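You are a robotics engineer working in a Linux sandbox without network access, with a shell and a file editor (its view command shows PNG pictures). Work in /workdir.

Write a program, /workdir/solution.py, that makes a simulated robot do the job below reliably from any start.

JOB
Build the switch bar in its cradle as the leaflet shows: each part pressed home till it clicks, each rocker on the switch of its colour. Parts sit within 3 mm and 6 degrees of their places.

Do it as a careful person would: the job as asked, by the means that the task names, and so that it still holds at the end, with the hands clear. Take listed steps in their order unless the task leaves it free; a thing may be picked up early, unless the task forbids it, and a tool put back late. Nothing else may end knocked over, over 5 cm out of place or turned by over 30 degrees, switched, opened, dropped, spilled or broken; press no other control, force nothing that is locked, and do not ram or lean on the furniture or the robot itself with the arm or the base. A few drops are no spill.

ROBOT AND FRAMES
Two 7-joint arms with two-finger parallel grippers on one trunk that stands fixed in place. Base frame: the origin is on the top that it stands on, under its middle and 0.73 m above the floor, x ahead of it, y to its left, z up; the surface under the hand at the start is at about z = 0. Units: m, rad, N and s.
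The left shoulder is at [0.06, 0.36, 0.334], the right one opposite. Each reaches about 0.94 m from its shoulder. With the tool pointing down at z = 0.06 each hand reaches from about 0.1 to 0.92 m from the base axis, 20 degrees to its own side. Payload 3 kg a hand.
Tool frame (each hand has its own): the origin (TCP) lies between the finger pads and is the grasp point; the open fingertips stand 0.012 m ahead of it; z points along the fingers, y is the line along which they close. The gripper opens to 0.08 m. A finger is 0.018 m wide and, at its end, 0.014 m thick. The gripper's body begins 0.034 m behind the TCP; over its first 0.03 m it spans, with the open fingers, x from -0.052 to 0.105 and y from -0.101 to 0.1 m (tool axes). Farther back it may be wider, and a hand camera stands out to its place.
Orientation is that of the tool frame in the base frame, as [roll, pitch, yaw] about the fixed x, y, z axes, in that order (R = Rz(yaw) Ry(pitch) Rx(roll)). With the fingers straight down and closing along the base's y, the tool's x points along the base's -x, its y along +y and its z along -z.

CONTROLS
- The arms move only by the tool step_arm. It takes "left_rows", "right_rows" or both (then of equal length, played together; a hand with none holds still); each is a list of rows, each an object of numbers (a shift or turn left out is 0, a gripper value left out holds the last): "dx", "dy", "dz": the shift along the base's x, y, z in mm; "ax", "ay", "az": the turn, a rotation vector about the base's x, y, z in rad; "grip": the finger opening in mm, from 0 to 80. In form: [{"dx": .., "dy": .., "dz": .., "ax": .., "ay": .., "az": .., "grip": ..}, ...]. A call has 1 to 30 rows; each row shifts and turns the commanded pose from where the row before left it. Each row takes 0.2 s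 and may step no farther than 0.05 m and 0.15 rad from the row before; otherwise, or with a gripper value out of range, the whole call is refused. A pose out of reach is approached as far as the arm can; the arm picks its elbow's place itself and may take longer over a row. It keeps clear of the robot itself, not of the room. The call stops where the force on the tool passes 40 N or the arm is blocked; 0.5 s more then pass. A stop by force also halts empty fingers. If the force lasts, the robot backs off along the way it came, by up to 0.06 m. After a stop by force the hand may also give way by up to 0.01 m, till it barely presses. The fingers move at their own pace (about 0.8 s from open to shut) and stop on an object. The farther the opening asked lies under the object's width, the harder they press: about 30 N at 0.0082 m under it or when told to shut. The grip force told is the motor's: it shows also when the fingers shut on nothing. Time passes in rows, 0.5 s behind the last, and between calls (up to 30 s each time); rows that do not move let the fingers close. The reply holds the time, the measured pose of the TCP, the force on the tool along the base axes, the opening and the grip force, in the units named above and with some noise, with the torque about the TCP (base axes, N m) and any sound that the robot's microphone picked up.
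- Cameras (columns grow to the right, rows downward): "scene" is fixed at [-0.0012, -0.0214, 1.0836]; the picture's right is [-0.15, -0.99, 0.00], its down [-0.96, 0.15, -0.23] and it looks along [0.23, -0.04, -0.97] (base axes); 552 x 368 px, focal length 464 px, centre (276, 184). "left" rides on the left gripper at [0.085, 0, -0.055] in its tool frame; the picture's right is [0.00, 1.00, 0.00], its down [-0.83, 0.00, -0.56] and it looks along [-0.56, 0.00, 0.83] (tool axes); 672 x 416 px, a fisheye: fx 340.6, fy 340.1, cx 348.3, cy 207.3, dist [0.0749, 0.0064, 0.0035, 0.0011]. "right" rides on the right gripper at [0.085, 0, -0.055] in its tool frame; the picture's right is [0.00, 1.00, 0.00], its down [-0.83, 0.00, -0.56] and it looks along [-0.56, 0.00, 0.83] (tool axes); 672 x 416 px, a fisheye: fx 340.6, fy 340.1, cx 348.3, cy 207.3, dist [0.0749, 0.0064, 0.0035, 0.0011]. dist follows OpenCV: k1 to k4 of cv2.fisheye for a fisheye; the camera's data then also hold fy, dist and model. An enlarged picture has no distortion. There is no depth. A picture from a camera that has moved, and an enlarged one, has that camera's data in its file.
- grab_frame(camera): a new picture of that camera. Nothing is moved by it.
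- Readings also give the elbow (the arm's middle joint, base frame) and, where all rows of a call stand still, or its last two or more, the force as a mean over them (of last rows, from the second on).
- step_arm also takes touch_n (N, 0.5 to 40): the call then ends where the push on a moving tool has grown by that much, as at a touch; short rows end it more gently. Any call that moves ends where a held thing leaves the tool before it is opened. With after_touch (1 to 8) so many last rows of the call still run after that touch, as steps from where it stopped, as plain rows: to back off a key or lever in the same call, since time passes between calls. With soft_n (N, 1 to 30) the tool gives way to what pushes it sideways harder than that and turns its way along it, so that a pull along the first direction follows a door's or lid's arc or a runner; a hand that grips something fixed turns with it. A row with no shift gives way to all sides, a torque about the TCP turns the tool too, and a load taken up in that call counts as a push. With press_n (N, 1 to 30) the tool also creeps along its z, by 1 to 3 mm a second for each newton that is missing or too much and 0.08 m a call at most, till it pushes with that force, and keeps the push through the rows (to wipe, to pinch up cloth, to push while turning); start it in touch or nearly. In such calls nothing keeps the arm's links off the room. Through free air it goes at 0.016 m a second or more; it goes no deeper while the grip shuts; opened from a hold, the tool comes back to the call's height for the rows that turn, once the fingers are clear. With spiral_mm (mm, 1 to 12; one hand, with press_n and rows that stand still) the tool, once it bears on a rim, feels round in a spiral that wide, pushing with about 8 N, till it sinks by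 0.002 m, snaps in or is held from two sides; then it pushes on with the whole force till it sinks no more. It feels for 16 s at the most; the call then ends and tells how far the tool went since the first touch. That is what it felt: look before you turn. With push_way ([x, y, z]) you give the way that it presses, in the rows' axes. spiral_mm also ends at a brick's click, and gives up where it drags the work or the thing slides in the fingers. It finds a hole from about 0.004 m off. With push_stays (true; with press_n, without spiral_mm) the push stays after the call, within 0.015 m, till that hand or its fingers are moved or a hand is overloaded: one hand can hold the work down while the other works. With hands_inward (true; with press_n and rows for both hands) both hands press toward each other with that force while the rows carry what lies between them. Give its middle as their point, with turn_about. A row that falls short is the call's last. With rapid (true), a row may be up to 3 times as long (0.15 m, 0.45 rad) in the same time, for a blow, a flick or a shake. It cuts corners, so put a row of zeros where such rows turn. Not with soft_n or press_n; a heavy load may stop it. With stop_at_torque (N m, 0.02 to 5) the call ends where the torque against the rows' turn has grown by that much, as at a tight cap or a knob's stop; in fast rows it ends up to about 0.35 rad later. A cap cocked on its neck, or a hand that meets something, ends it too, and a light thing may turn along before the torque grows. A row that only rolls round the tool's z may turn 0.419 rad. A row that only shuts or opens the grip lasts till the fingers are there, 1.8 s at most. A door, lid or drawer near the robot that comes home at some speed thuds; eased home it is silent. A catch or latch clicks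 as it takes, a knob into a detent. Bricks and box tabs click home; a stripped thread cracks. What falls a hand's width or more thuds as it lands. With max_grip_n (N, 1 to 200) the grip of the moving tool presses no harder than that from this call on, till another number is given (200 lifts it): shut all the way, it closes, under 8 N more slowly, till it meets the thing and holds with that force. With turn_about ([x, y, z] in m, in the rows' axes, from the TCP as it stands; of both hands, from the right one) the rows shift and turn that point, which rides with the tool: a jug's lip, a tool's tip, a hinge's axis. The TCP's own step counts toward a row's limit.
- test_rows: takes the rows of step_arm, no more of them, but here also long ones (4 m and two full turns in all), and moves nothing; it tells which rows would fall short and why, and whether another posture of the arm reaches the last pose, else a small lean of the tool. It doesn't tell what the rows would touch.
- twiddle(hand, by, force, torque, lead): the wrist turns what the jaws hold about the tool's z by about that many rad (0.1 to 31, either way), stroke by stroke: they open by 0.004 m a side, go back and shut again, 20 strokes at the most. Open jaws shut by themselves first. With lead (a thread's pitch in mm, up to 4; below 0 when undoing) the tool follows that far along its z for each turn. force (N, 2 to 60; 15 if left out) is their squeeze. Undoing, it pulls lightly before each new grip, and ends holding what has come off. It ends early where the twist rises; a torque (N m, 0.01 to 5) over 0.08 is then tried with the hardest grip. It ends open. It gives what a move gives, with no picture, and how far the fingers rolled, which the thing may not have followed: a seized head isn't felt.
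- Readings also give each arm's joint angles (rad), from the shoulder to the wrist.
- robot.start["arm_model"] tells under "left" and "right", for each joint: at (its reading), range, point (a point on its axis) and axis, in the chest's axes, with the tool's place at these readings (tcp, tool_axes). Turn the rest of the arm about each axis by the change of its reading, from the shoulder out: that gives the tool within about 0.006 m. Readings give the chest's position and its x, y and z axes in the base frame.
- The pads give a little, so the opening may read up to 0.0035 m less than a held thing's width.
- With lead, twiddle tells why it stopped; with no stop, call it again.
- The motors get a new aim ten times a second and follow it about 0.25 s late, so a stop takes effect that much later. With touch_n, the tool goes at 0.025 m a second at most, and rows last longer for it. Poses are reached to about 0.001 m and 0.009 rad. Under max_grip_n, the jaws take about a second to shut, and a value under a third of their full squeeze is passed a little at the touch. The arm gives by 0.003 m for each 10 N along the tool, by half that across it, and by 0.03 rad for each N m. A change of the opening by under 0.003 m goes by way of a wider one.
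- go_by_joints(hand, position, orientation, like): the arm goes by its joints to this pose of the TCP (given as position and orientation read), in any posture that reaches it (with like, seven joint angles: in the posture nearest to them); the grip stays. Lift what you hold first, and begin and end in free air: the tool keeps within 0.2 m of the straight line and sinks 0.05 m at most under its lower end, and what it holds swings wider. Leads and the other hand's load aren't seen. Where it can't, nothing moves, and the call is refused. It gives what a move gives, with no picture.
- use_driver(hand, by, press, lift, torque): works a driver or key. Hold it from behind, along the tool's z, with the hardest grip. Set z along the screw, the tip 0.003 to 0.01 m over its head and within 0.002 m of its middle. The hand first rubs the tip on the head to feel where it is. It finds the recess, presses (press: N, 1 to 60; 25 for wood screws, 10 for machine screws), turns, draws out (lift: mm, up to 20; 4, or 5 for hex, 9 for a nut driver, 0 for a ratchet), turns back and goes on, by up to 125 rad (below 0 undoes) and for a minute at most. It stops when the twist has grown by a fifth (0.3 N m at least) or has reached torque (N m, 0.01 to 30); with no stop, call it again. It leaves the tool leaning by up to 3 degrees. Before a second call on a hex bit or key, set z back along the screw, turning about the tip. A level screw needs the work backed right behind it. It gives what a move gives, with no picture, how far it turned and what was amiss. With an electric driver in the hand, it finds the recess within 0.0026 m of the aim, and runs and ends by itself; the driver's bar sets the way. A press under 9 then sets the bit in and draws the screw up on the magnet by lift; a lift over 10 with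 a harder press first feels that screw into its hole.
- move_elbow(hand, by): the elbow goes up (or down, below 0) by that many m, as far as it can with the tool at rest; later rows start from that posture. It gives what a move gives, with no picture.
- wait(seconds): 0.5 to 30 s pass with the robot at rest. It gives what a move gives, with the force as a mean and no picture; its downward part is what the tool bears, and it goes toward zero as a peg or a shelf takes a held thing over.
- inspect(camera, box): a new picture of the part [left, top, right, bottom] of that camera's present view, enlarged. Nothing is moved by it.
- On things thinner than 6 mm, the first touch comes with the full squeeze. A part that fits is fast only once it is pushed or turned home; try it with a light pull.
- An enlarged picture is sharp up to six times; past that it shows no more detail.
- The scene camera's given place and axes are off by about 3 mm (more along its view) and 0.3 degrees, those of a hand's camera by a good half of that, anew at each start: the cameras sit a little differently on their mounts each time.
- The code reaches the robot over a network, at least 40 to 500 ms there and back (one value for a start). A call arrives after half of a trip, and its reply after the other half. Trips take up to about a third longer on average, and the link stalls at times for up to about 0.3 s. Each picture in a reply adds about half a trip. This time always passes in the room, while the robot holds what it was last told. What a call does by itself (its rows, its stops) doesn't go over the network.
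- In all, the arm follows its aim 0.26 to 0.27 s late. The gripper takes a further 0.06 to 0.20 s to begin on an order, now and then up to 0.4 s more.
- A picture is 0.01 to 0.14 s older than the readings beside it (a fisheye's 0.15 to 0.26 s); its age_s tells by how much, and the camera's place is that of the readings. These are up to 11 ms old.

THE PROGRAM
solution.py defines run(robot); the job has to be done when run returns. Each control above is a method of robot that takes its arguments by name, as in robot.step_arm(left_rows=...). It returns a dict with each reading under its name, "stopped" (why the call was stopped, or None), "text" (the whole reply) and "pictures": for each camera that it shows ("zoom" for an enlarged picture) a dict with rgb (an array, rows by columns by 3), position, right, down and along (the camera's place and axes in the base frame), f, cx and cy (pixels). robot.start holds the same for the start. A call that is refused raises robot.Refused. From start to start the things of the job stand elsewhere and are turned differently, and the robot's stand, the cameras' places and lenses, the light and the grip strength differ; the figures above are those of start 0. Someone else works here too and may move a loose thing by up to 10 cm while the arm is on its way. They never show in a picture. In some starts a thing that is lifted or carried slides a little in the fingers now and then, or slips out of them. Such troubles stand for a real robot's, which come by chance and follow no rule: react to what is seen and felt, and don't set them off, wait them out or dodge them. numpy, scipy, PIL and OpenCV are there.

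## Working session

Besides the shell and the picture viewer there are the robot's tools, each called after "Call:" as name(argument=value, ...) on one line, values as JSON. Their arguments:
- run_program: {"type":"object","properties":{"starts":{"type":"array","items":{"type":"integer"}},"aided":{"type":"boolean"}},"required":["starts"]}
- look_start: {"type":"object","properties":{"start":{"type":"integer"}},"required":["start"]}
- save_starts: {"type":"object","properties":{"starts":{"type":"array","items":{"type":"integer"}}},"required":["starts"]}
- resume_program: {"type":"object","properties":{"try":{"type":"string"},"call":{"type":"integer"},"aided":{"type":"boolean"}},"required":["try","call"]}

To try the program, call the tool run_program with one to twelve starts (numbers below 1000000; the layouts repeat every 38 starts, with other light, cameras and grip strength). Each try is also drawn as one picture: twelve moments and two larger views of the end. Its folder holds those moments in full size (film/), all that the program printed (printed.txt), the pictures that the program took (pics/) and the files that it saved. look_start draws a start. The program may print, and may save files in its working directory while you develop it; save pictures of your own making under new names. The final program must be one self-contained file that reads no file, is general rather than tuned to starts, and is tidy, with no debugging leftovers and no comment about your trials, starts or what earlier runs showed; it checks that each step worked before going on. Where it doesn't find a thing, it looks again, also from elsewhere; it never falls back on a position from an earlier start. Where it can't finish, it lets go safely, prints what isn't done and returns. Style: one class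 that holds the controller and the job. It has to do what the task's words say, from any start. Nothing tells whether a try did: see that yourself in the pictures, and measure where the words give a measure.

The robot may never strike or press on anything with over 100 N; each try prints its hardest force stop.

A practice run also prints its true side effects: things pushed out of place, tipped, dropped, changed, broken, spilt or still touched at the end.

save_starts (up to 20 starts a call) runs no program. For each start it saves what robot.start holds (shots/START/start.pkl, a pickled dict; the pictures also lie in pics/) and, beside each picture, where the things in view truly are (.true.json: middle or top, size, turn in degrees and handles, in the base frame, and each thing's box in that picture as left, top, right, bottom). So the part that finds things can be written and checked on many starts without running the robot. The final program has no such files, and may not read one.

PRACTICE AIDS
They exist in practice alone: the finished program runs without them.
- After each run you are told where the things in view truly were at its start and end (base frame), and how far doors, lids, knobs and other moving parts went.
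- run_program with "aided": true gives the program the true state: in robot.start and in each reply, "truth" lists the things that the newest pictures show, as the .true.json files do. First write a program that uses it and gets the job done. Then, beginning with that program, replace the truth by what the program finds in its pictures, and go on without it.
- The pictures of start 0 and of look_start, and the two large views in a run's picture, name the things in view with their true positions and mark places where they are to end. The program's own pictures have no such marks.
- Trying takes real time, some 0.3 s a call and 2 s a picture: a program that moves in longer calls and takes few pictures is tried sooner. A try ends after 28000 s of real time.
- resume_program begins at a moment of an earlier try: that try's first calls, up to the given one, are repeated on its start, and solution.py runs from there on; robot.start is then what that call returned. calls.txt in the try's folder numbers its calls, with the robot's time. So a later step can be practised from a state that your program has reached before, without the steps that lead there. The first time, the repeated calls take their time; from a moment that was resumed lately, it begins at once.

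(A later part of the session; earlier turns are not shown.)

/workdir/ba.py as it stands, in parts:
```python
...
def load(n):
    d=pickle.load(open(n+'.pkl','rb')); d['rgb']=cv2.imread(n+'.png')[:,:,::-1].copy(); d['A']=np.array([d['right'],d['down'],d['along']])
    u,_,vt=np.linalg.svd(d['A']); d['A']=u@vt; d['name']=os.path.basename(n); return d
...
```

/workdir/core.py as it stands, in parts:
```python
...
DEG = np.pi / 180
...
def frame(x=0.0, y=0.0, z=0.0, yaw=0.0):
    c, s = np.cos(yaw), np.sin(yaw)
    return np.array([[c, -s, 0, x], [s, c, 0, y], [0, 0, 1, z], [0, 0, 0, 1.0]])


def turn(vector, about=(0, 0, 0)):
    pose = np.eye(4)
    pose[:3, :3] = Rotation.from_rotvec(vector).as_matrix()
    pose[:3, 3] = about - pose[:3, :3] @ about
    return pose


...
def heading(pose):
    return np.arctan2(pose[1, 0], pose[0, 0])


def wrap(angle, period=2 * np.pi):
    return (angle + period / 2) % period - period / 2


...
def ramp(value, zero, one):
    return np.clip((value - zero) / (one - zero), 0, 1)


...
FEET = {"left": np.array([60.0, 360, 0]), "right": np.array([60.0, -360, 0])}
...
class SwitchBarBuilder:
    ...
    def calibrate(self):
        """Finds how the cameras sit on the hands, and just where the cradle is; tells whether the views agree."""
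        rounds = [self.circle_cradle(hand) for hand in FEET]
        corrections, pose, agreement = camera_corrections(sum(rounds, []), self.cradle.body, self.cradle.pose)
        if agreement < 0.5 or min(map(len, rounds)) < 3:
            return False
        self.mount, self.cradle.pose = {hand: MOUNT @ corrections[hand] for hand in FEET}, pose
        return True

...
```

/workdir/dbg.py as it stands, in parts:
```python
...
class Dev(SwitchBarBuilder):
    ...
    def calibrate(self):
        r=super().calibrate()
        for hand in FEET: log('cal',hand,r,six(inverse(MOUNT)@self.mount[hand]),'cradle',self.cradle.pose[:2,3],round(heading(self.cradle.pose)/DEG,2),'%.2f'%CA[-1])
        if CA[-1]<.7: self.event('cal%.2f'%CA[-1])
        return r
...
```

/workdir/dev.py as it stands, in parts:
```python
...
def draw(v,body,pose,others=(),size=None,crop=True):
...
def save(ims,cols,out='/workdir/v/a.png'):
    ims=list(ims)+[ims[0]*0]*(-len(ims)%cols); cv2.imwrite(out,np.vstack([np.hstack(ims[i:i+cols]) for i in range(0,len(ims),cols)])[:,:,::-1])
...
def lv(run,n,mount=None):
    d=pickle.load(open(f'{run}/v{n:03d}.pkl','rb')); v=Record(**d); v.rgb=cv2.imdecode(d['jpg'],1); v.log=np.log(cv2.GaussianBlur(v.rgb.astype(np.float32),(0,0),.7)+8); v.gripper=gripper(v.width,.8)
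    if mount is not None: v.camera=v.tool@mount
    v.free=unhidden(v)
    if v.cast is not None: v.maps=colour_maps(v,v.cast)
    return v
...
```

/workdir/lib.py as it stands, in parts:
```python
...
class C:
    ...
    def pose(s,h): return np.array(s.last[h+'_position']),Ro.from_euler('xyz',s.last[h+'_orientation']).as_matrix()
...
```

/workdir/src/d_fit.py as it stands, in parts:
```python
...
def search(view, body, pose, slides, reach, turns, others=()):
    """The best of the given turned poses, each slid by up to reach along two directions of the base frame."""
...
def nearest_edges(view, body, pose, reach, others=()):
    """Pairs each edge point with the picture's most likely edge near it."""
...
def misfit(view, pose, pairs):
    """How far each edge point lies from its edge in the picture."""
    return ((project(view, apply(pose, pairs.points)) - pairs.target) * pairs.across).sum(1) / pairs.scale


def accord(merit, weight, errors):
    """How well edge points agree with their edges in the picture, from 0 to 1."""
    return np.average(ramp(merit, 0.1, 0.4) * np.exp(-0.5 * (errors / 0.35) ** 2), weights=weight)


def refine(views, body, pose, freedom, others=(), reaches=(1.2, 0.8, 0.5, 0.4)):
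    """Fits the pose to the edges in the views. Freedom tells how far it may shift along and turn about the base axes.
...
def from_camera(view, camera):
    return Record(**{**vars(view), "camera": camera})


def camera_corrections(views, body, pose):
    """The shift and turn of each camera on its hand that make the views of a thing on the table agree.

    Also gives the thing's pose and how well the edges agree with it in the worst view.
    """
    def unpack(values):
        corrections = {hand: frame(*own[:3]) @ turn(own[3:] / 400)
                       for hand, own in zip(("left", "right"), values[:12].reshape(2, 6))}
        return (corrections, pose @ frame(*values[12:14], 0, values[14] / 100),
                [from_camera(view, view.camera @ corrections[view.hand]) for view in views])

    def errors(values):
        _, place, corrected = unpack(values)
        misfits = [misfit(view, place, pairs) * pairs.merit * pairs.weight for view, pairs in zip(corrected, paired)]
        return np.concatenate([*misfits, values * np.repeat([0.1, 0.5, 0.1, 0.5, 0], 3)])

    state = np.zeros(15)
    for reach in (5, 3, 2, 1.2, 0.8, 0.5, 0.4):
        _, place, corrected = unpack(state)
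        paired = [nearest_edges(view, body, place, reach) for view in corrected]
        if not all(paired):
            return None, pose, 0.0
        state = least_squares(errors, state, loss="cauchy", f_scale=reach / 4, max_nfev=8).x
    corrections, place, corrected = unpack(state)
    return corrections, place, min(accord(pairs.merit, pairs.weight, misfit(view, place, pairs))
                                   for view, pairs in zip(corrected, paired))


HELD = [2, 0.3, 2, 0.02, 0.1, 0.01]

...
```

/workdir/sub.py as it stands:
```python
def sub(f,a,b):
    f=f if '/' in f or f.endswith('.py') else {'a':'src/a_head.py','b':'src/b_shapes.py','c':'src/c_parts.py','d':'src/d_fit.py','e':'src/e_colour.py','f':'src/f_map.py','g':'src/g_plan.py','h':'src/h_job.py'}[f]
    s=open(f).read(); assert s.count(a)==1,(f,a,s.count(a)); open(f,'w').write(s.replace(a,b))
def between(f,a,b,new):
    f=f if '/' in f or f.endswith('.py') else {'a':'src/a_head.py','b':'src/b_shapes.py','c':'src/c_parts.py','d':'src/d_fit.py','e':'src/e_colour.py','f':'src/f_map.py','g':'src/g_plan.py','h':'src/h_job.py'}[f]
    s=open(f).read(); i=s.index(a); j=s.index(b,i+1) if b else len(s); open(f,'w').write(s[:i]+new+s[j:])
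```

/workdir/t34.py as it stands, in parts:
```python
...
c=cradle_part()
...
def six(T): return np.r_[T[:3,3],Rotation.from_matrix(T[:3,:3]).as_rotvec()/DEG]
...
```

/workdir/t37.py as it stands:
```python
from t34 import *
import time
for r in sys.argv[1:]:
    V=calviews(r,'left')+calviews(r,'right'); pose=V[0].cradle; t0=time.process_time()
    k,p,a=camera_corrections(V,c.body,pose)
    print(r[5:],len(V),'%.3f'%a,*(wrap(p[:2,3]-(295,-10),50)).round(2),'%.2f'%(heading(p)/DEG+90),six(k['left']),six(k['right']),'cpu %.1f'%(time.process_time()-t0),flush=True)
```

```bash
cd /workdir && cat t34.py dev.py t7.py; ls runs/057_start139; python t37.py runs/057_start139 runs/057_start137
```

```text
from dev import *
c=cradle_part()
def calviews(r,hand):
    n=int([l for l in open(r+'/log.txt') if l.startswith(' hover v')][0].split()[1][1:]); V=[]
    for k in range(1,n):
        d=pickle.load(open(f'{r}/v{k:03d}.pkl','rb'))
        if d['cradle'] is not None and d['bar'] is None and d['hand']==hand: V.append(lv(r,k))
    return V[:4]
def six(T): return np.r_[T[:3,3],Rotation.from_matrix(T[:3,:3]).as_rotvec()/DEG]
if __name__=='__main__':
  ims=[]
  for a in sys.argv[1:]:
    s,h=a.split(':'); V=calviews('runs/'+s,h); pose=V[0].cradle; print(a,pose[:2,3],heading(pose)/DEG)
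    for view in V:
        _, seen = search(view, c.body, pose, (X, Y), 7, [pose @ frame(yaw=a * DEG) for a in (-1, 0, 1)])
        for _ in range(3): seen, ag = refine([view], c.body, seen, [3, 3, 3, 0.01, 0.01, 0.01])
        print('   %.2f'%ag,six(inverse(pose)@seen)); ims.append(draw(view,c.body,seen,size=450,crop=False))
  save(ims,4)
import sys,glob,pickle,os,importlib
def build(parts=None,out='/workdir/core.py'):
    s=''.join(open(f).read() for f in sorted(glob.glob('/workdir/src/*.py')) if parts is None or os.path.basename(f)[0] in parts)
    open(out+str(os.getpid()),'w').write(s); os.replace(out+str(os.getpid()),out)
build(out='/workdir/core.py')
from core import *
np.set_printoptions(suppress=True,precision=2,linewidth=200)
MOUNT0=np.eye(4); MOUNT0[:3,:3]=np.array([[0,1,0],[-.8271,0,-.562],[-.562,0,.8271]]).T; MOUNT0[:3,3]=[85,0,-55]
u,_,vt=np.linalg.svd(MOUNT0[:3,:3]); MOUNT0[:3,:3]=u@vt
def nudge(c): return frame(*c[:3])@turn(c[3:6])
CAL={'right':nudge(np.r_[-0.41,0.23,3.07,-np.array([0.93,2.2,3.15])/1000]),'left':nudge(np.r_[0.53,-0.93,0.01,-np.array([3.9,0.1,4.1])/1000])}
def loadv(n,cal=None,width=80):
    d=pickle.load(open(n+'.pkl','rb')); rgb=cv2.imread(n+'.png')[:,:,::-1].copy(); T=np.eye(4); T[:3,3]=d['tool'][0]*1000; T[:3,:3]=d['tool'][1]
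    t=d.get('truth'); t=t['things'] if isinstance(t,dict) else t
    v=Record(gripper=gripper(width,.8),rgb=rgb,log=np.log(cv2.GaussianBlur(rgb.astype(np.float32),(0,0),.7)+8),tool=T,camera=T@MOUNT0@(np.eye(4) if cal is None else CAL[cal]),focal=d['f'],centre=np.array([d['cx']-.5,d['cy']-.5]),width=width,truth=t,name=n); v.free=unhidden(v); return v
def draw(v,body,pose,others=(),size=None,crop=True):
    f=nearest_edges(v,body,pose,.4,others); S=2; im=cv2.resize(((v.rgb/255.)**.7*255).astype(np.uint8),None,fx=S,fy=S,interpolation=cv2.INTER_CUBIC)
    if f:
        for p,t,m in zip(f.pixels,f.target,f.merit):
            a=tuple(np.rint((p+.5)*S-.5).astype(int).tolist()); b=tuple(np.rint((t+.5)*S-.5).astype(int).tolist())
            cv2.line(im,a,b,(255,0,255)); cv2.circle(im,a,2,(0,255,0) if m>.25 else (255,255,0),-1)
        if crop:
            c=(f.pixels.min(0)+f.pixels.max(0))/2*S; r=(np.ptp(f.pixels,axis=0).max()/2*1.15+8)*S; im=cv2.getRectSubPix(im,(int(2*r),int(2*r)),tuple(c.tolist()))
    return cv2.resize(im,(size,size),interpolation=cv2.INTER_AREA) if size else im
def save(ims,cols,out='/workdir/v/a.png'):
    ims=list(ims)+[ims[0]*0]*(-len(ims)%cols); cv2.imwrite(out,np.vstack([np.hstack(ims[i:i+cols]) for i in range(0,len(ims),cols)])[:,:,::-1])
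def dims(make,d0,sets,free=None,iters=4):
    """sets: list of (views,pose); fits named sizes and planar poses"""
    from scipy.optimize import least_squares
    names=list(free or d0); d=dict(d0); poses=[p for _,p in sets]
    for reach in (1.2,.8,.5,.4,.4)[-iters-1:]:
        b=make(**d); P=[[(v,nearest_edges(v,b,p,reach)) for v in vs] for (vs,_),p in zip(sets,poses)]
        base=[[f.points-b.edges[f.index,:3] for v,f in q] for q in P]
        def res(x):
            bb=make(**{**d,**dict(zip(names,x))}); o=[]
            if len(bb.edges)!=len(b.edges): bb=b
            for k,q in enumerate(P):
                y=x[len(names)+3*k:][:3]; T=poses[k]@frame(y[0],y[1],0,y[2]/50)
                for (v,f),off in zip(q,base[k]):
                    pts=bb.edges[f.index,:3]+off*((bb.edges[f.index,12]+1e-9)/(b.edges[f.index,12]+1e-9))[:,None]
                    o.append(((project(v,apply(T,pts))-f.target)*f.across).sum(1)/f.scale*f.merit*f.weight**.5)
            return np.concatenate(o+[(x[:len(names)]-[d0[n] for n in names])*.05])
        r=least_squares(res,np.r_[[d[n] for n in names],np.zeros(3*len(sets))],loss='cauchy',f_scale=.1,diff_step=None,max_nfev=12)
        d.update(zip(names,r.x)); poses=[p@frame(y[0],y[1],0,y[2]/50) for p,y in zip(poses,r.x[len(names):].reshape(-1,3))]
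    print({k:round(float(v),2) for k,v in d.items()},[np.r_[p[:2,3],heading(p)/DEG] for p in poses]); return d,poses
def lv(run,n,mount=None):
    d=pickle.load(open(f'{run}/v{n:03d}.pkl','rb')); v=Record(**d); v.rgb=cv2.imdecode(d['jpg'],1); v.log=np.log(cv2.GaussianBlur(v.rgb.astype(np.float32),(0,0),.7)+8); v.gripper=gripper(v.width,.8)
    if mount is not None: v.camera=v.tool@mount
    v.free=unhidden(v)
    if v.cast is not None: v.maps=colour_maps(v,v.cast)
    return v
def R(s): return sorted(glob.glob(f'/workdir/runs/*_start{s}'))[-1]
def plain_view(f,hand,cast=None,fix=None,width=80):
    import json
    c=json.load(open(f[:-4]+'.json')); cam=np.eye(4); cam[:3,:3]=np.array([c['right'],c['down'],c['along']]).T; cam[:3,3]=np.array(c['position'])*1000
    u,_,vt=np.linalg.svd(cam[:3,:3]); cam[:3,:3]=u@vt; rgb=cv2.imread(f)[:,:,::-1].copy(); tool=cam@inverse(MOUNT)
    v=Record(hand=hand,rgb=rgb,tool=tool,camera=cam if fix is None else tool@fix,focal=c['f'],centre=np.array([c['cx'],c['cy']])-.5,width=width,gripper=gripper(width,.8),log=np.log(cv2.GaussianBlur(rgb.astype(np.float32),(0,0),.7)+8)); v.free=unhidden(v)
    if cast is not None: v.maps=colour_maps(v,cast)
    return v
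from dev import *
ims=[]
for a in sys.argv[1:]:
    s,n=a.split(':'); r=R(s) if '_' not in s else 'runs/'+s
    for k in n.split(','):
        v=lv(r,int(k)); im=cv2.resize(((v.rgb/255.)**.7*255).astype(np.uint8),(450,450),interpolation=cv2.INTER_AREA); cv2.putText(im,f'{s}:{k}',(5,15),0,.5,(255,255,0)); ims.append(im)
save(ims,3)
calls.txt
film
film.png
log.txt
pics
printed.txt
solution.py
v001.pkl
v002.pkl
v003.pkl
v004.pkl
v005.pkl
v006.pkl
v007.pkl
v008.pkl
v009.pkl
v010.pkl
v011.pkl
v012.pkl
v013.pkl
v014.pkl
v015.pkl
v016.pkl
v017.pkl
v018.pkl
v019.pkl
v020.pkl
v021.pkl
v022.pklTraceback (most recent call last):
  File "/workdir/t37.py", line 4, in <module>
    V=calviews(r,'left')+calviews(r,'right'); pose=V[0].cradle; t0=time.process_time()
      ~~~~~~~~^^^^^^^^^^
  File "/workdir/t34.py", line 4, in calviews
    n=int([l for l in open(r+'/log.txt') if l.startswith(' hover v')][0].split()[1][1:]); V=[]
          ~~~~~~~~~~~~~~~~~~~~~~~~~~~~~~~~~~~~~~~~~~~~~~~~~~~~~~~~~~~^^^
IndexError: list index out of range
```

```bash
cd /workdir && cat > t38.py <<'E'
from t34 import *
def views(r,first=7): return [lv(r,k) for k in range(first,first+8)]
if __name__=='__main__':
  for r in sys.argv[1:]:
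    V=views('runs/'+r); pose=V[0].cradle
    k,p,a=camera_corrections(V,c.body,pose)
    print(r,len(V),'%.3f'%a,pose[:2,3],p[:2,3],'%.2f'%(heading(p)/DEG+90),six(k['left']),six(k['right']))
    ims=[]
    for v in V:
        w=from_camera(v,v.camera@k[v.hand]); f=nearest_edges(w,c.body,p,.4); print('  ',v.hand,len(f.points),'%.2f'%accord(f.merit,f.weight,misfit(w,p,f)),'%.2f'%np.average(ramp(f.merit,.1,.4),weights=f.weight))
        ims.append(draw(w,c.body,p,size=450,crop=False))
    save(ims,4)
E
python t38.py 057_start137 057_start139
```

```text
057_start137 8 0.633 [297.04 -10.18] [294.98  -9.84] -0.02 [-0.31 -2.92 -0.79 -0.13  0.12  0.15] [-1.15 -0.75 -0.09  0.24  0.14  0.05]
   left 258 0.87 0.98
   left 193 0.91 0.99
   left 276 0.84 0.97
   left 222 0.84 0.99
   right 252 0.89 0.98
   right 169 0.64 0.95
   right 350 0.85 0.97
   right 210 0.86 0.98
057_start139 8 0.399 [299.12  -9.43] [296.11  -9.96] 1.15 [ 0.05 -2.1  -2.16 -0.73  0.14 -0.93] [ 2.91 -3.68  1.91 -0.53 -0.81 -1.04]
   left 249 0.53 0.60
   left 199 0.57 0.86
   left 272 0.83 0.97
   left 217 0.79 0.98
   right 252 0.70 0.87
   right 166 0.36 0.55
   right 350 0.76 0.97
   right 230 0.55 0.75
```

View /workdir/v/a.png

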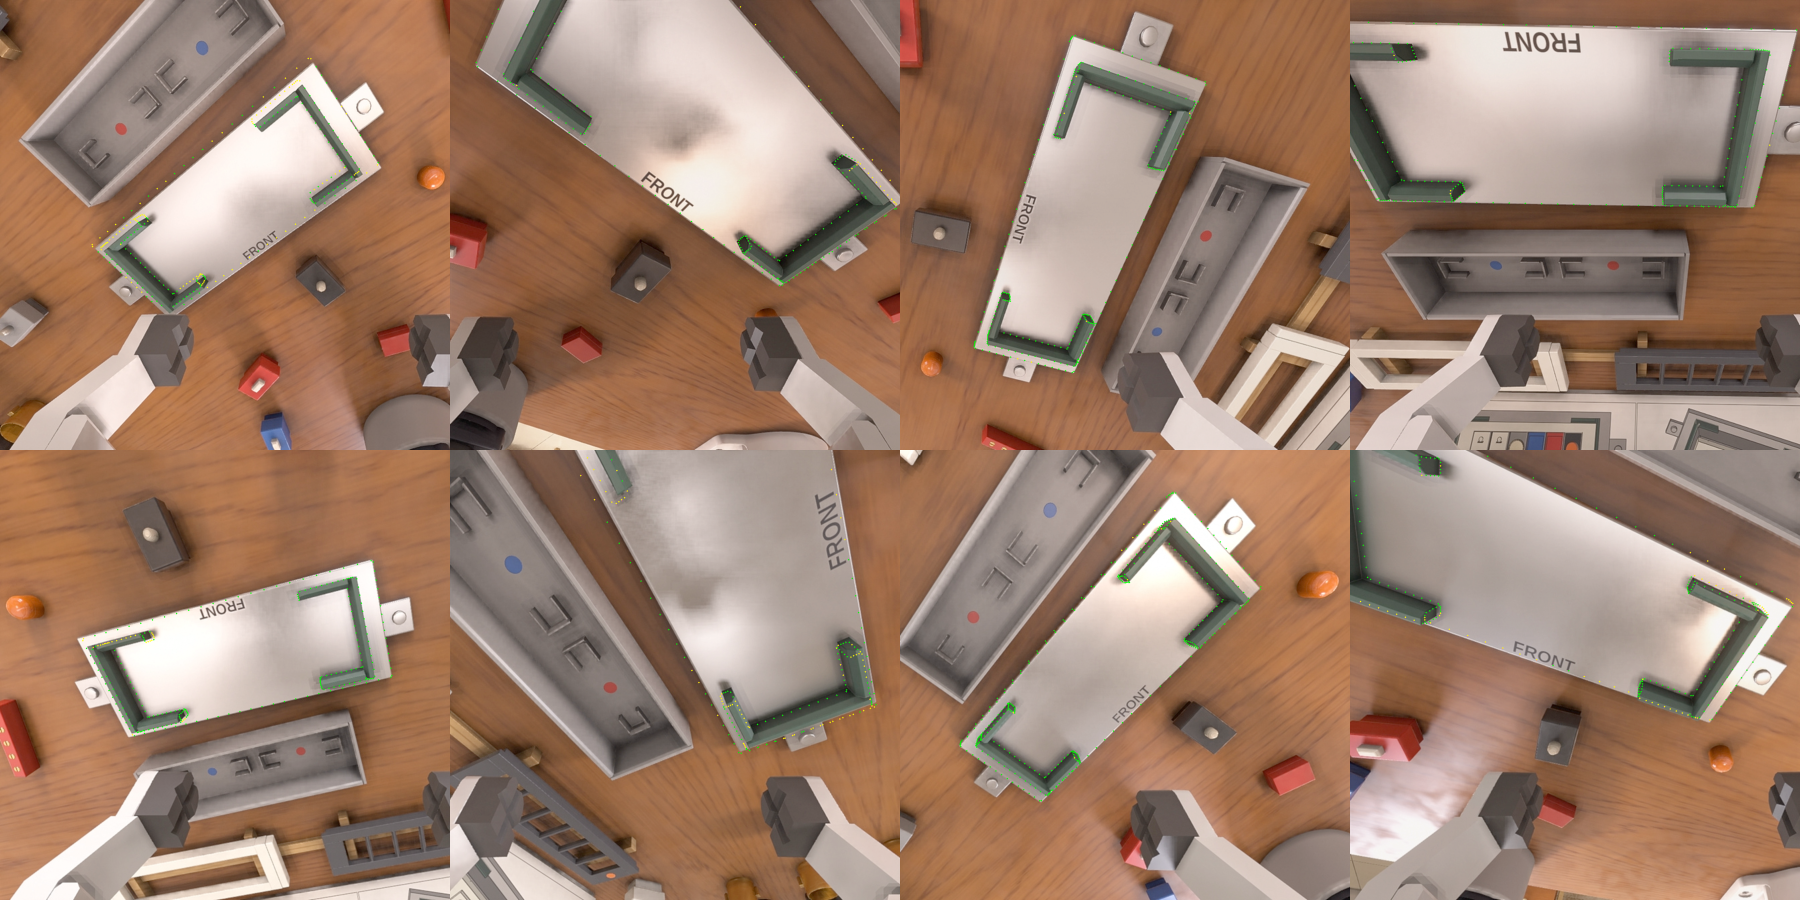

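```bash
cd /workdir && cat > t39.py <<'E'
from t34 import *
import time
def allviews(r):
    V=[]
    for f in sorted(glob.glob(r+'/v*.pkl'))[:22]:
        d=pickle.load(open(f,'rb'))
        if d['cradle'] is not None and d['bar'] is None: V.append(int(f[-7:-4]))
    V=[lv(r,k) for k in V]
    return [v for v in V if v.hand=='left'][:4]+[v for v in V if v.hand=='right'][:4]
def cc(views, body, pose, mode):
    def unpack(values):
        corrections = {hand: frame(*own[:3]) @ turn(own[3:] / 400)
                       for hand, own in zip(("left", "right"), values[:12].reshape(2, 6))}
        return (corrections, pose @ frame(*values[12:14], 0, values[14] / 100),
                [from_camera(view, view.camera @ corrections[view.hand]) for view in views])
    def errors(values):
        _, place, corrected = unpack(values)
        misfits = [misfit(view, place, pairs) * pairs.merit * pairs.weight for view, pairs in zip(corrected, paired)]
        return np.concatenate([*misfits, values * np.repeat([0.1, 0.5, 0.1, 0.5, 0], 3)])
    state = np.zeros(15)
    if mode=='old': reaches=(5, 3, 2, 1.2, 0.8, 0.5, 0.4)
    else:
        reaches=(3,2,1.2,0.8,0.5,0.4) if mode=='s3' else (2,1.2,0.8,0.5,0.4)
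        paired=[]
        for view in views:
            _,seen=search(view,body,pose,(X,Y),12,[pose@frame(yaw=a*DEG) for a in (-1.5,0,1.5)])
            seen,_=refine([view],body,seen,[3,3,3,.01,.01,.01],reaches=(2,1.2,.8))
            paired.append(nearest_edges(view,body,seen,.8))
        state = least_squares(errors, state, loss="cauchy", f_scale=1, max_nfev=12).x
    for reach in reaches:
        _, place, corrected = unpack(state)
        paired = [nearest_edges(view, body, place, reach) for view in corrected]
        if not all(paired):
            return None, pose, [0.0]
        state = least_squares(errors, state, loss="cauchy", f_scale=reach / 4, max_nfev=8).x
    corrections, place, corrected = unpack(state)
    return corrections, place, [accord(pairs.merit, pairs.weight, misfit(view, place, pairs)) for view, pairs in zip(corrected, paired)]
if __name__=='__main__':
  rng=np.random.default_rng(int(sys.argv[1]))
  for r in sys.argv[2:]:
    V=allviews(r)
    if len(V)<8: continue
    pose=V[0].cradle; out=r[5:]
    for trial in range(2):
        p0=pose@frame(*rng.normal(0,2.5,2)*trial,0,rng.normal(0,.7)*DEG*trial)
        K={h:frame(*rng.normal(0,1.5,3)*trial)@turn(rng.normal(0,.15,3)*DEG*trial) for h in FEET}
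        W=[from_camera(v,v.camera@K[v.hand]) for v in V]
        for mode in ('old','s2','s3'):
            t0=time.process_time(); k,p,a=cc(W,c.body,p0,mode)
            out+=' | %s %.2f %.2f %.1f %.2f'%(mode,min(a),np.mean(a),np.linalg.norm(wrap(p[:2,3]-(295,-10),50)),heading(p)/DEG+90)
    print(out,'cpu %.1f'%(time.process_time()-t0),flush=True)
E
export OMP_NUM_THREADS=1 OPENBLAS_NUM_THREADS=1; (python t39.py 1 runs/057* runs/056* > o1.txt &  python t39.py 2 runs/054* runs/053* > o2.txt; wait); cat o1.txt o2.txt
```

```text
057_start112 | old 0.79 0.85 0.1 0.07 | s2 0.79 0.85 0.1 0.07 | s3 0.79 0.85 0.1 0.07 | old 0.79 0.85 0.1 0.07 | s2 0.79 0.85 0.1 0.07 | s3 0.79 0.85 0.1 0.07 cpu 0.7
057_start113 | old 0.79 0.85 0.1 -0.02 | s2 0.79 0.85 0.1 -0.02 | s3 0.79 0.85 0.1 -0.02 | old 0.79 0.85 0.1 -0.02 | s2 0.79 0.85 0.1 -0.02 | s3 0.79 0.85 0.1 -0.02 cpu 0.7
057_start136 | old 0.79 0.86 0.0 -0.05 | s2 0.79 0.86 0.0 -0.05 | s3 0.79 0.86 0.0 -0.05 | old 0.79 0.85 0.0 -0.05 | s2 0.79 0.85 0.0 -0.06 | s3 0.79 0.85 0.0 -0.06 cpu 0.7
057_start137 | old 0.63 0.84 0.2 -0.02 | s2 0.63 0.84 0.2 -0.02 | s3 0.63 0.84 0.2 -0.02 | old 0.64 0.84 0.2 -0.02 | s2 0.64 0.84 0.2 -0.02 | s3 0.64 0.84 0.2 -0.02 cpu 0.8
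057_start139 | old 0.40 0.64 1.1 1.15 | s2 0.82 0.85 0.0 -0.01 | s3 0.82 0.85 0.0 -0.01 | old 0.82 0.85 0.0 -0.01 | s2 0.82 0.85 0.0 -0.01 | s3 0.82 0.85 0.0 -0.01 cpu 0.7
057_start140 | old 0.82 0.86 0.1 0.05 | s2 0.82 0.86 0.1 0.05 | s3 0.82 0.86 0.1 0.05 | old 0.82 0.86 0.1 0.05 | s2 0.82 0.86 0.1 0.05 | s3 0.82 0.86 0.1 0.05 cpu 0.8
057_start141 | old 0.80 0.84 0.2 -0.05 | s2 0.80 0.84 0.2 -0.05 | s3 0.80 0.84 0.2 -0.05 | old 0.80 0.84 0.3 -0.05 | s2 0.80 0.84 0.3 -0.05 | s3 0.80 0.84 0.3 -0.05 cpu 0.8
057_start142 | old 0.72 0.81 0.0 -0.18 | s2 0.72 0.81 0.0 -0.18 | s3 0.72 0.81 0.0 -0.18 | old 0.72 0.80 0.0 -0.19 | s2 0.72 0.80 0.0 -0.19 | s3 0.72 0.80 0.0 -0.19 cpu 0.9
057_start143 | old 0.79 0.86 0.1 -0.02 | s2 0.79 0.86 0.1 -0.02 | s3 0.79 0.86 0.1 -0.02 | old 0.79 0.86 0.1 -0.02 | s2 0.79 0.86 0.1 -0.02 | s3 0.79 0.86 0.1 -0.02 cpu 0.8
057_start144 | old 0.81 0.85 0.1 0.03 | s2 0.81 0.85 0.1 0.03 | s3 0.81 0.85 0.1 0.03 | old 0.81 0.85 0.1 0.03 | s2 0.81 0.85 0.1 0.03 | s3 0.81 0.85 0.1 0.03 cpu 0.8
057_start145 | old 0.81 0.86 0.1 0.12 | s2 0.81 0.86 0.1 0.12 | s3 0.81 0.86 0.1 0.12 | old 0.81 0.86 0.1 0.13 | s2 0.81 0.86 0.1 0.12 | s3 0.81 0.86 0.1 0.12 cpu 0.7
057_start146 | old 0.83 0.87 0.1 -0.13 | s2 0.83 0.87 0.1 -0.13 | s3 0.83 0.87 0.1 -0.13 | old 0.83 0.87 0.1 -0.13 | s2 0.83 0.87 0.1 -0.13 | s3 0.83 0.87 0.1 -0.13 cpu 0.8
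056_start110 | old 0.79 0.84 0.1 -0.09 | s2 0.79 0.84 0.1 -0.09 | s3 0.79 0.84 0.1 -0.09 | old 0.79 0.84 0.1 -0.08 | s2 0.79 0.84 0.1 -0.08 | s3 0.79 0.84 0.1 -0.08 cpu 0.8
056_start111 | old 0.83 0.86 0.1 -0.03 | s2 0.83 0.86 0.1 -0.03 | s3 0.83 0.86 0.1 -0.03 | old 0.83 0.86 0.1 -0.03 | s2 0.83 0.86 0.1 -0.03 | s3 0.83 0.86 0.1 -0.03 cpu 0.7
054_start100 | old 0.82 0.86 0.1 -0.21 | s2 0.82 0.86 0.1 -0.21 | s3 0.82 0.86 0.1 -0.21 | old 0.82 0.86 0.1 -0.21 | s2 0.82 0.86 0.1 -0.21 | s3 0.82 0.86 0.1 -0.21 cpu 0.7
054_start101 | old 0.79 0.87 0.0 0.02 | s2 0.79 0.87 0.0 0.02 | s3 0.79 0.87 0.0 0.02 | old 0.79 0.87 0.0 0.02 | s2 0.79 0.87 0.0 0.02 | s3 0.79 0.87 0.0 0.02 cpu 0.8
054_start102 | old 0.83 0.86 0.1 0.04 | s2 0.83 0.86 0.1 0.04 | s3 0.83 0.86 0.1 0.04 | old 0.83 0.86 0.1 0.04 | s2 0.83 0.86 0.1 0.04 | s3 0.83 0.86 0.1 0.04 cpu 0.8
054_start103 | old 0.83 0.86 0.1 -0.02 | s2 0.83 0.86 0.1 -0.02 | s3 0.83 0.86 0.1 -0.02 | old 0.69 0.83 0.2 0.14 | s2 0.83 0.86 0.1 -0.02 | s3 0.83 0.86 0.1 -0.02 cpu 0.8
054_start104 | old 0.82 0.86 0.1 -0.01 | s2 0.82 0.86 0.1 -0.01 | s3 0.82 0.86 0.1 -0.01 | old 0.82 0.86 0.1 -0.01 | s2 0.82 0.86 0.1 -0.01 | s3 0.82 0.86 0.1 -0.01 cpu 0.8
054_start105 | old 0.81 0.87 0.3 0.02 | s2 0.81 0.87 0.3 0.02 | s3 0.81 0.87 0.3 0.02 | old 0.81 0.87 0.2 0.02 | s2 0.81 0.87 0.2 0.02 | s3 0.81 0.87 0.2 0.02 cpu 0.8
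054_start106 | old 0.80 0.85 0.2 0.05 | s2 0.80 0.85 0.2 0.05 | s3 0.80 0.85 0.2 0.05 | old 0.41 0.58 5.2 0.72 | s2 0.80 0.85 0.2 0.05 | s3 0.80 0.85 0.2 0.05 cpu 0.8
054_start107 | old 0.77 0.85 0.1 0.02 | s2 0.77 0.85 0.1 0.02 | s3 0.77 0.85 0.1 0.02 | old 0.77 0.85 0.1 0.03 | s2 0.77 0.85 0.1 0.03 | s3 0.77 0.85 0.1 0.03 cpu 0.9
054_start108 | old 0.78 0.83 0.2 -0.18 | s2 0.78 0.83 0.2 -0.18 | s3 0.78 0.83 0.2 -0.18 | old 0.39 0.49 5.2 0.15 | s2 0.78 0.83 0.2 -0.18 | s3 0.78 0.83 0.2 -0.18 cpu 0.8
054_start109 | old 0.75 0.84 0.1 -0.07 | s2 0.75 0.84 0.1 -0.07 | s3 0.75 0.84 0.1 -0.07 | old 0.36 0.47 6.2 0.47 | s2 0.75 0.84 0.1 -0.07 | s3 0.75 0.84 0.1 -0.07 cpu 0.8
054_start98 | old 0.83 0.86 0.1 0.02 | s2 0.83 0.86 0.1 0.02 | s3 0.83 0.86 0.1 0.02 | old 0.83 0.86 0.1 0.02 | s2 0.83 0.86 0.1 0.02 | s3 0.83 0.86 0.1 0.02 cpu 0.7
054_start99 | old 0.70 0.84 0.2 -0.02 | s2 0.70 0.84 0.2 -0.03 | s3 0.70 0.84 0.2 -0.03 | old 0.70 0.84 0.2 -0.02 | s2 0.70 0.84 0.2 -0.02 | s3 0.70 0.84 0.2 -0.02 cpu 0.8
053_start125 | old 0.83 0.87 0.0 -0.06 | s2 0.83 0.87 0.0 -0.06 | s3 0.83 0.87 0.0 -0.06 | old 0.47 0.63 1.8 1.06 | s2 0.83 0.87 0.0 -0.06 | s3 0.83 0.87 0.0 -0.06 cpu 0.8
053_start132 | old 0.80 0.84 0.0 -0.15 | s2 0.80 0.84 0.0 -0.15 | s3 0.80 0.84 0.0 -0.15 | old 0.80 0.84 0.0 -0.15 | s2 0.80 0.84 0.0 -0.15 | s3 0.80 0.84 0.0 -0.15 cpu 0.7
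```

```bash
cd /workdir && cp -r src src_057 && python - <<'E'
from sub import *
sub('d','''    Also gives the thing's pose and how well the edges agree with it in the worst view.
    """
''','''    Also gives the thing's pose and how well the edges agree with it.
    """
    def seen_alone(view):
        _, seen = search(view, body, pose, (X, Y), 12, [pose @ frame(yaw=a * DEG) for a in (-1.5, 0, 1.5)])
        return refine([view], body, seen, [3, 3, 3, 0.01, 0.01, 0.01], reaches=(2, 1.2, 0.8))[0]

''')
between('d','''    state = np.zeros(15)
    for reach in (5''','''HELD = [''','''    state, corrected, places = np.zeros(15), views, map(seen_alone, views)
    for reach in (1.2, 3, 2, 1.2, 0.8, 0.5, 0.4):
        paired = [nearest_edges(view, body, place, reach) for view, place in zip(corrected, places)]
        if not all(paired):
            return None, pose, 0.0
        state = least_squares(errors, state, loss="cauchy", f_scale=reach / 4, max_nfev=12).x
        corrections, place, corrected = unpack(state)
        places = [place] * len(views)
    return corrections, place, np.mean([accord(pairs.merit, pairs.weight, misfit(view, place, pairs))
                                        for view, pairs in zip(corrected, paired)])


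''')
sub('h','if agreement < 0.5 or min(map(len, rounds)) < 3:','if agreement < 0.68 or min(map(len, rounds)) < 3:')
E
sed -i "s/CA\[-1\]<.7:/CA[-1]<.78:/" dbg.py
sed -n '/^def camera_corrections/,/^HELD/p' src/d_fit.py
cat > t40.py <<'E'
from t39 import *
rng=np.random.default_rng(int(sys.argv[1]))
for r in sys.argv[2:]:
    try: V=allviews(r)
    except Exception as e: continue
    if len(V)<8: continue
    pose=V[0].cradle; out=r[5:]
    for trial in (0,1,1):
        p0=pose@frame(*rng.normal(0,2.5,2)*trial,0,rng.normal(0,.7)*DEG*trial)
        K={h:frame(*rng.normal(0,1.5,3)*trial)@turn(rng.normal(0,.15,3)*DEG*trial) for h in FEET}
        W=[from_camera(v,v.camera@K[v.hand]) for v in V]
        k,p,a=camera_corrections(W,c.body,p0)
        out+=' | %.2f %.1f %5.2f'%(a,np.linalg.norm(wrap(p[:2,3]-(295,-10),50)),heading(p)/DEG+90)
    print(out,flush=True)
E
export OMP_NUM_THREADS=1 OPENBLAS_NUM_THREADS=1; ls -d runs/0[3-5]* | wc -l;  (python t40.py 1 runs/05[3-7]* runs/04[0-3]* > o1.txt &  python t40.py 2 runs/05[0-2]* runs/04[4-9]* > o2.txt; wait); cat o1.txt o2.txt | wc -l; cat o1.txt o2.txt | awk '{if ($3<0.8||$7<0.8||$11<0.8||$4>0.3||$8>0.3||$12>0.3) print}'
```

```text
def camera_corrections(views, body, pose):
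    """The shift and turn of each camera on its hand that make the views of a thing on the table agree.

    Also gives the thing's pose and how well the edges agree with it.
    """
    def seen_alone(view):
        _, seen = search(view, body, pose, (X, Y), 12, [pose @ frame(yaw=a * DEG) for a in (-1.5, 0, 1.5)])
        return refine([view], body, seen, [3, 3, 3, 0.01, 0.01, 0.01], reaches=(2, 1.2, 0.8))[0]

    def unpack(values):
        corrections = {hand: frame(*own[:3]) @ turn(own[3:] / 400)
                       for hand, own in zip(("left", "right"), values[:12].reshape(2, 6))}
        return (corrections, pose @ frame(*values[12:14], 0, values[14] / 100),
                [from_camera(view, view.camera @ corrections[view.hand]) for view in views])

    def errors(values):
        _, place, corrected = unpack(values)
        misfits = [misfit(view, place, pairs) * pairs.merit * pairs.weight for view, pairs in zip(corrected, paired)]
        return np.concatenate([*misfits, values * np.repeat([0.1, 0.5, 0.1, 0.5, 0], 3)])

    state, corrected, places = np.zeros(15), views, map(seen_alone, views)
    for reach in (1.2, 3, 2, 1.2, 0.8, 0.5, 0.4):
        paired = [nearest_edges(view, body, place, reach) for view, place in zip(corrected, places)]
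        if not all(paired):
            return None, pose, 0.0
        state = least_squares(errors, state, loss="cauchy", f_scale=reach / 4, max_nfev=12).x
        corrections, place, corrected = unpack(state)
        places = [place] * len(views)
    return corrections, place, np.mean([accord(pairs.merit, pairs.weight, misfit(view, place, pairs))
                                        for view, pairs in zip(corrected, paired)])


HELD = [2, 0.3, 2, 0.02, 0.1, 0.01]
112
53
```

```bash
cd /workdir && sed -n '/== face plate/,/== lens/p' runs/057_start143/log.txt | grep -v '^   test' | cut -c1-190; echo; sed -n '/== face plate/,/== lens/p' runs/057_start140/log.txt | grep -v '^   test' | cut -c1-190
```

```text
== face plate t 571.6
 plan t=571.6 left seats=True cost 4 strain 0 pitch 0 roll 0 w58 open 80 at [ 496.2 -188.6   10. ] tests 0 cpu 0
 hover v62 True [0.3 0.  0.  0.  0.  0. ]
 take True w 56.9 [ 0.6  0.6  1.6 -0.1 -0.3 -0.1]
 grip v63 [-1.4  1.  -1.3  0.1  0.3  0.1] bias [ 0.2  0.  -0.1 -0.1  0.4  0.1] agree 0.73
 slid v64 [ 0.   0.1  0.  -0.1 -0.  -0.1] w 56.9
    {'touch_n': 5} 6 True [ 0.2 -0.3 15.2 -0.2  0.3  0. ] F [0.0, 0.1, -0.1] 
   ! 595.4 ['heard: pop']
  ## EVENT POP
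    {'touch_n': 16} 20 False [ 0.  -0.3  1.3 -0.1  0.   0.1] F [0.6, -0.6, 2.1] 
   ! 596.8 ['heard: snap, snap']
    {'press_n': 13} 4 True [ 0.  -0.3  0.7 -0.1  0.  -0. ] F [0.4, 1.9, 15.1] click
   ! 598.1 ['heard: pop']
  ## EVENT POP
    nudge [-0.1  0.   0.3] F [1.6, -0.8, 5.7] w 56.9
    nudge [-0.7  1.7  2.9] F [-0.1, 0.5, -0.6] w 56.9
    pull False [0.17, -0.04, -0.31]
  ## EVENT pull
   ! 603.1 ['heard: snap']
    {'press_n': 19} 4 True [ 0.6 -0.   0.5 -0.  -0.1 -0. ] F [-2.6, 5.5, 17.8] click
   ! 604.4 ['heard: pop']
  ## EVENT POP
    nudge [-0.3  0.3  0.5] F [1.7, -2.8, 6.4] w 56.9
    nudge [-0.5  0.9  1. ] F [1.7, -3.7, -1.5] w 56.9
    pull True [1.13, -3.43, -1.24]
  ## EVENT caught
   ! 609.4 ['heard: snap']
    {'press_n': 25} 4 True [ 1.1  0.3  0.7 -0.1  0.1 -0. ] F [-1.9, 3.7, 23.5] click
   ! 610.7 ['heard: pop']
  ## EVENT POP
    nudge [-0.2  0.3  0.5] F [1.3, -3.6, 7.2] w 56.9
   ! 612.1 ['heard: snap']
    {'press_n': 25} 4 True [ 0.7  0.5 -0.  -0.2  0.3 -0. ] F [-1.3, 2.9, 23.9] click
    nudge [-0.1  0.1  0.1] F [1.8, -4.2, 4.5] w 57.4
    open [-0.4  2.4 -3. ] F [-0.3, 0.3, 0.1] w 68.4
 home True
 bar v65 [-0.6, -0.26, -0.19] 0.77
== lens t 618.5

== face plate t 521.4
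 plan t=521.4 right seats=True cost 4 strain 0 pitch 0 roll 0 w58 open 80 at [498.  -84.8  10. ] tests 0 cpu 0
 hover v57 True [-0.1  0.5  0.   0.   0.  -0. ]
 take True w 57.0 [-0.1  0.2  1.   0.4  0.1 -0.1]
 grip v58 [-0.  -1.2 -0.8 -0.4 -0.1  0.4] bias [-0.   0.   0.   0.2  0.   0.1] agree 0.97
 slid v59 [ 0.  -0.   0.   0.1 -0.   0. ] w 57.0
    {'touch_n': 5} 6 True [-0.3 -0.9 16.3  0.1  0.2 -0.1] F [0.3, -0.5, -0.4] 
    {'touch_n': 16} 20 False [ 0.1 -0.3  1.1 -0.   0.   0. ] F [-0.4, -0.2, 2.3] 
   ! 546.1 ['heard: snap']
    {'press_n': 13} 4 True [-0.3 -0.4  0.4 -0.1  0.  -0.1] F [-2.5, -8.3, 13.4] click
   ! 547.3 ['heard: pop']
  ## EVENT POP
    nudge [ 0.  -0.4  0.8] F [0.1, 0.3, 2.9] w 57.0
    nudge [-0.6 -0.5  3.9] F [0.5, 0.3, 0.2] w 57.0
    pull False [0.22, -0.12, -0.32]
  ## EVENT pull
   ! 552.4 ['heard: snap']
    {'press_n': 19} 4 True [-0.8 -0.   0.2 -0.1 -0.  -0.1] F [-1.6, -3.9, 18.7] click
    nudge [-0.3 -0.4  0. ] F [0.8, 0.1, 2.6] w 57.1
    open [ 0.2 -1.8 -1. ] F [0.4, 0.4, -0.1] w 68.4
 home True
 bar v60 [0.77, 0.34, 0.23] 0.81
== lens t 558.7
```

```bash
cd /workdir && sed -n '/== face plate/,/== lens/p' runs/057_start113/log.txt | grep -v '^   test' | cut -c1-190; cat src/c_parts.py
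```

```text
== face plate t 547.9
 plan t=547.9 right seats=True cost 3 strain 0 pitch 0 roll 0 w58 open 80 at [ 483.6 -155.6   10. ] tests 0 cpu 0
 hover v62 True [ 0.3 -0.7  0.   0.   0.  -0. ]
 take True w 57.6 [-1.   0.3  0.4  0.2 -0.1  0.2]
 grip v63 [ 0.4 -1.1 -0.2 -0.2  0.1  0. ] bias [ 0.1 -0.  -0.2  0.2  0.2 -0.1] agree 0.90
   ! 564.5 ['stopped in row 6 (right hand): the held thing left the tool; the commanded pose is now the measured one']
  ## EVENT DROP(t4 d85 left148 z65)
   elbow 559 -> 582 (588) 2s [1.316, 0.457, -0.377, 2.178, 0.047, 0.436, 0.935]
 examine v68 [433.9 -99.3   4.5] 0.82 [435.  -98.5  10.5] tilt 12
  ## EVENT tilt12
 find v68 True [420.1 -93.1 109. ] [435.8 -98.6   6.1  -9.1  -8.8  86.5]
   truth {'name': 'white face plate', 'centre': [0.435, -0.099, 0.01], 'size': [0.178, 0.058, 0.009], 'yaw': -93.0, 'tilt': 12, 'foot_top_z': [0.0, 0.021]}
 plan t=605.5 left seats=False cost 19 strain 0 pitch 0 roll -0 w58 open 75 at [435.8 -98.6   6.1] tests 0 cpu 0
  ## EVENT reloc
 hover v69 True [ 0.1 -0.1 -0.   0.  -0.   0.1]
 take True w 57.5 [-0.9 -0.4  0.   0.1 -0.1 -0.2]
   ! 631.5 ['stopped in row 8 (left hand): the held thing left the tool; the commanded pose is now the measured one']
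  ## EVENT DROP(t4 d56 left183 z58)
   elbow 619 -> 636 (640) 1s [-0.382, -0.637, -0.304, 2.574, -0.195, 1.183, 0.147]
   elbow 557 -> 582 (585) 2s [1.295, 0.468, -0.347, 2.154, 0.019, 0.45, 0.969]
 examine v74 [ 432.1 -108.2    4.5] 0.83 [ 433.2 -107.    10.2] tilt 12
  ## EVENT tilt12
 find v74 True [ 414.1 -149.8  102.2] [ 434.1 -107.     5.8   -8.8   -9.6   94.5]
   truth {'name': 'white face plate', 'centre': [0.433, -0.107, 0.01], 'size': [0.178, 0.058, 0.009], 'yaw': -85.0, 'tilt': 11, 'foot_top_z': [0.0, 0.02]}
 plan t=684.7 left seats=False cost 19 strain 0 pitch 0 roll -0 w58 open 75 at [ 434.1 -107.     5.8] tests 0 cpu 0
  ## EVENT reloc
 hover v75 True [-0.   0.   0.   0.  -0.   0.1]
 take True w 56.9 [ 0.2 -0.2 -0.8  0.  -0.   0. ]
   elbow 603 -> 633 (640) 1s [-0.368, -0.641, -0.318, 2.573, -0.199, 1.189, 0.147]
 examine v80 [ 318.9 -299.2    4.5] 0.85 [ 320.4 -298.3    4.5] tilt 0
 find v80 True [ 320.  -300.9   64.5] [ 320.4 -298.3    0.     0.     0.     0.4]
   truth {'name': 'white face plate', 'centre': [0.32, -0.298, 0.005], 'size': [0.178, 0.058, 0.009], 'yaw': 0.0, 'tilt': 0, 'foot_top_z': [0.0, 0.009]}
 plan t=772.1 left seats=True cost 0 strain 0 pitch 0 roll 0 w58 open 70 at [ 320.4 -298.3    0. ] tests 0 cpu 0
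   elbow 453 -> 493 (499) 2s [0.902, 0.827, 0.361, 1.52, -0.351, 0.855, -1.749]
 hover v81 True [-0.4 -0.1  0.   0.   0.   0.1]
 take True w 57.0 [ 0.4 -0.2  0.1  0.2  0.2  0.1]
 grip v82 [-0.4  0.  -0.1 -0.2 -0.2 -0.1] bias [ 0.1 -0.  -0.   0.1  0.4  0. ] agree 0.67
 slid v83 [-0.  -0.  -0.1 -0.  -0.   0. ] w 57.0
    {'touch_n': 5} 5 True [-0.5  0.5 15.6  0.1  0.1 -0.1] F [-0.6, -0.4, 0.0] 
   ! 811.0 ['heard: snap']
    {'touch_n': 16} 20 False [ 0.2  0.3  0.4 -0.   0.1  0. ] F [-0.2, 0.8, 1.4] click
    {'press_n': 13} 4 True [ 0.   0.2  0.3 -0.   0.1  0. ] F [-1.9, 2.9, 10.6] click
    nudge [0.1 0.2 0. ] F [-1.9, -0.6, 6.2] w 57.0
    open [-0.6  1.2 -2.1] F [0.3, 0.4, 0.6] w 68.3
 home True
 bar v84 [0.03, 0.91, -0.01] 0.72
== lens t 818.9

def gripper(width, margin=0.0):
    """The gripper at this opening, in the tool's frame."""
    half, m = width / 2, margin
    fingers = [solid(x + m, (s * (half + inner - m), s * (half + outer + m)), (top, bottom + m))
               for s in (-1, 1) for x, inner, outer, top, bottom in
               ((9, 0, 14.5, -5.5, 12.3), (10, 7, 20, -12, -5.5), (10.5, 11, 25, -20, -12), (10.5, 12, 28, -34, -20))]
    return join(*fingers, solid(26, 101, (-110, -34)), solid((-52, 0), 45, (-110, -38)))


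def cradle_shape():
    pieces = [block(107.7, 41.7, (0, 8.1), 0.5), solid(132, 12, (0, 7))]
    for s in (-1, 1):
        end = (s * 87.6, s * 93.6), 34.6, (8.1, 20.3)
        pieces += [solid(*end), frame_edges(*end, 0.4, lambda a, b: (a + b)[2] <= 0 or (a + b)[0] * s >= 0)]
        for t in (-1, 1):
            side = (s * 54.9, s * 87.6), (t * 28.6, t * 34.6), (8.1, 20.3)
            pieces += [solid(*side), frame_edges(*side, 0.4, lambda a, b: (a + b)[0] * s <= 0 and (
                (a + b)[2] <= 0 or (a + b)[1] * t >= 0))]
    return join(*pieces)


def box_shape():
    return join(frame_edges(87, 28, (0, 26.3), 0.4), walls(87, 28, 84, 25, (0, 26)), solid(87, 28, (0, 3)),
                outline(84.6, 25.9, 26.3), outline(83.8, 25, 3.2), spot(-40, 0, 3.2, 4), spot(40, 0, 3.2, 4))


def grid_shape():
    return join(frame_edges(87, 25.1, (5.1, 9), 0.4), walls(87, 25, 70, 15, (5, 9)), spot(-79, 0, 9, 4),
                *[solid((x - 2, x + 2), 15, (5, 9)) for x in range(-48, 49, 24)],
                *[outline((x - 10.2, x + 10.2), 15.4, 9) for x in range(-60, 61, 24)],
                *[solid(83, (s * 21, s * 24.5), (0, 5)) for s in (-1, 1)])


def plate_shape():
    return join(frame_edges(88.9, 29.1, (0, 9), 0.5), walls(89, 29, 71.6, 18.6, (0, 9)), outline(71.6, 18.6, 9))


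def module_shape(*peg):
    foot = frame_edges(9.6, 14.8, (2.5, 9), 0.3, lambda a, b: (a + b)[2] == 0)
    return join(block(11, 18, (9, 21.1), 1.0), solid(9.6, 14.8, (0, 9)), foot, *peg)


def strip_shape():
    return join(block(32, 4.5, (0, 15), 0.6), *[spot(x, 0, 15.3, 2.25) for x in range(-24, 25, 12)])


# How each kind of part is handled. grip: the height of the middle of the faces that the fingers take. tips: how far
# the fingertips stay above its underside. play: how far the fingers open to let it go. force: what brings it home.
HANDLING = {"box": Record(grip=17, tips=7.7, play=10, force=12), "strip": Record(grip=10, tips=4.7, play=7, force=10),
            "grid": Record(grip=7, tips=1.7, play=6, force=10), "module": Record(grip=16, tips=11, play=10, force=16),
            "plate": Record(grip=4.5, tips=0.6, play=10, force=16), "cap": Record(grip=6, tips=1.4, play=10, force=7)}
REST_HEIGHT, ON_REST = 10, ("grid", "plate")


def part(name, kind, body, colour, seat, marks=(), tone=None, period=np.pi):
    """seat: its place along the bar and its height in the cradle. marks: points and their colours. tone: how much
    brighter than the table a colourless part is, as a logarithm. period: the turn that leaves it the same."""
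    corners = np.vstack(body.hulls)
    low, high = corners.min(0), corners.max(0)
    return Record(name=name, kind=kind, body=body, colour=colour, seat=frame(seat[0], 0, seat[1]), marks=marks,
                  tone=tone, period=period, corners=corners, size=high - low, middle=(low + high) / 2,
                  long=high[0] - low[0] > 100, handling=HANDLING.get(kind), pose=None, home=False, moves=0,
                  likeness=1.0)


def cradle_part():
    brackets = [((x, y, 20.3), "green") for x in (-90.6, 90.6) for y in (-20, 0, 20)]
    return part("cradle", "cradle", cradle_shape(), "plain", (0, 0), brackets)


def rest_part():
    bars = [solid((x - 4, x + 4), 32, (0, REST_HEIGHT)) for x in (-175, -45, 45, 175)]
    return part("rest", "rest", join(solid(179, 6, (0, 5)), *bars), "wood", (0, 0))


def leaflet_parts():
    """The parts in the order of the leaflet. The bar's x runs from the robot's left to its right."""
    switch = module_shape(block(3.1, 6, (20, 25.6), 0.9))
    rocker = join(block(9.7, 14, (0, 11), 0.7), underside(outline(5, 12.5, 0), outline(3.7, 7.8, 0)))
    lens = join(cylinder(8, 0, 14, 5.6), underside(spot(0, 0, 0, 5.5), spot(0, 0, -0.3, 3.8)))
    knob = join(cylinder(9.9, 0, 15.1, 0.5), underside(spot(0, 0, 0, 5), spot(0, 0, -0.3, 3.4)))
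    lever, holes = [((0, 0, 25.6), "plain")], [((0, y, 21), "dark") for y in (-8, 8)]
    screws = [((x, y, 15.3), "other") for x in (-24, 0, 24) for y in (-0.8, 0.8)]
    return [
        part("back box", "box", box_shape(), "plain", (0, 8), [((-40, 0, 3), "red"), ((40, 0, 3), "blue")], 0.45,
             2 * np.pi),
        part("red strip", "strip", strip_shape(), "red", (-40, 11), screws),
        part("blue strip", "strip", strip_shape(), "blue", (40, 11), screws),
        part("grid", "grid", grid_shape(), "plain", (0, 29), [((-79, 0, 9), "warm")], 0.15, 2 * np.pi),
        part("pilot", "module", module_shape(cylinder(3.4, 21, 27.6, 2.8)), "plain", (-60, 29), tone=-0.1),
        part("red switch", "module", switch, "red", (-36, 29), lever),
        part("blue switch", "module", switch, "blue", (-12, 29), lever),
        part("dimmer", "module", module_shape(cylinder(3, 21, 28.7, 2.5)), "plain", (12, 29), tone=0.53),
        part("first outlet", "module", module_shape(), "plain", (36, 29), holes, 0.97),
        part("second outlet", "module", module_shape(), "plain", (60, 29), holes, 0.97),
        part("face plate", "plate", plate_shape(), "plain", (0, 38), tone=1.0),
        part("lens", "cap", lens, "orange", (-60, 50), period=0),
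        part("red rocker", "cap", rocker, "red", (-36, 50)),
        part("blue rocker", "cap", rocker, "blue", (-12, 50)),
        part("knob", "cap", knob, "plain", (12, 50), tone=0.8, period=0),
    ]
```

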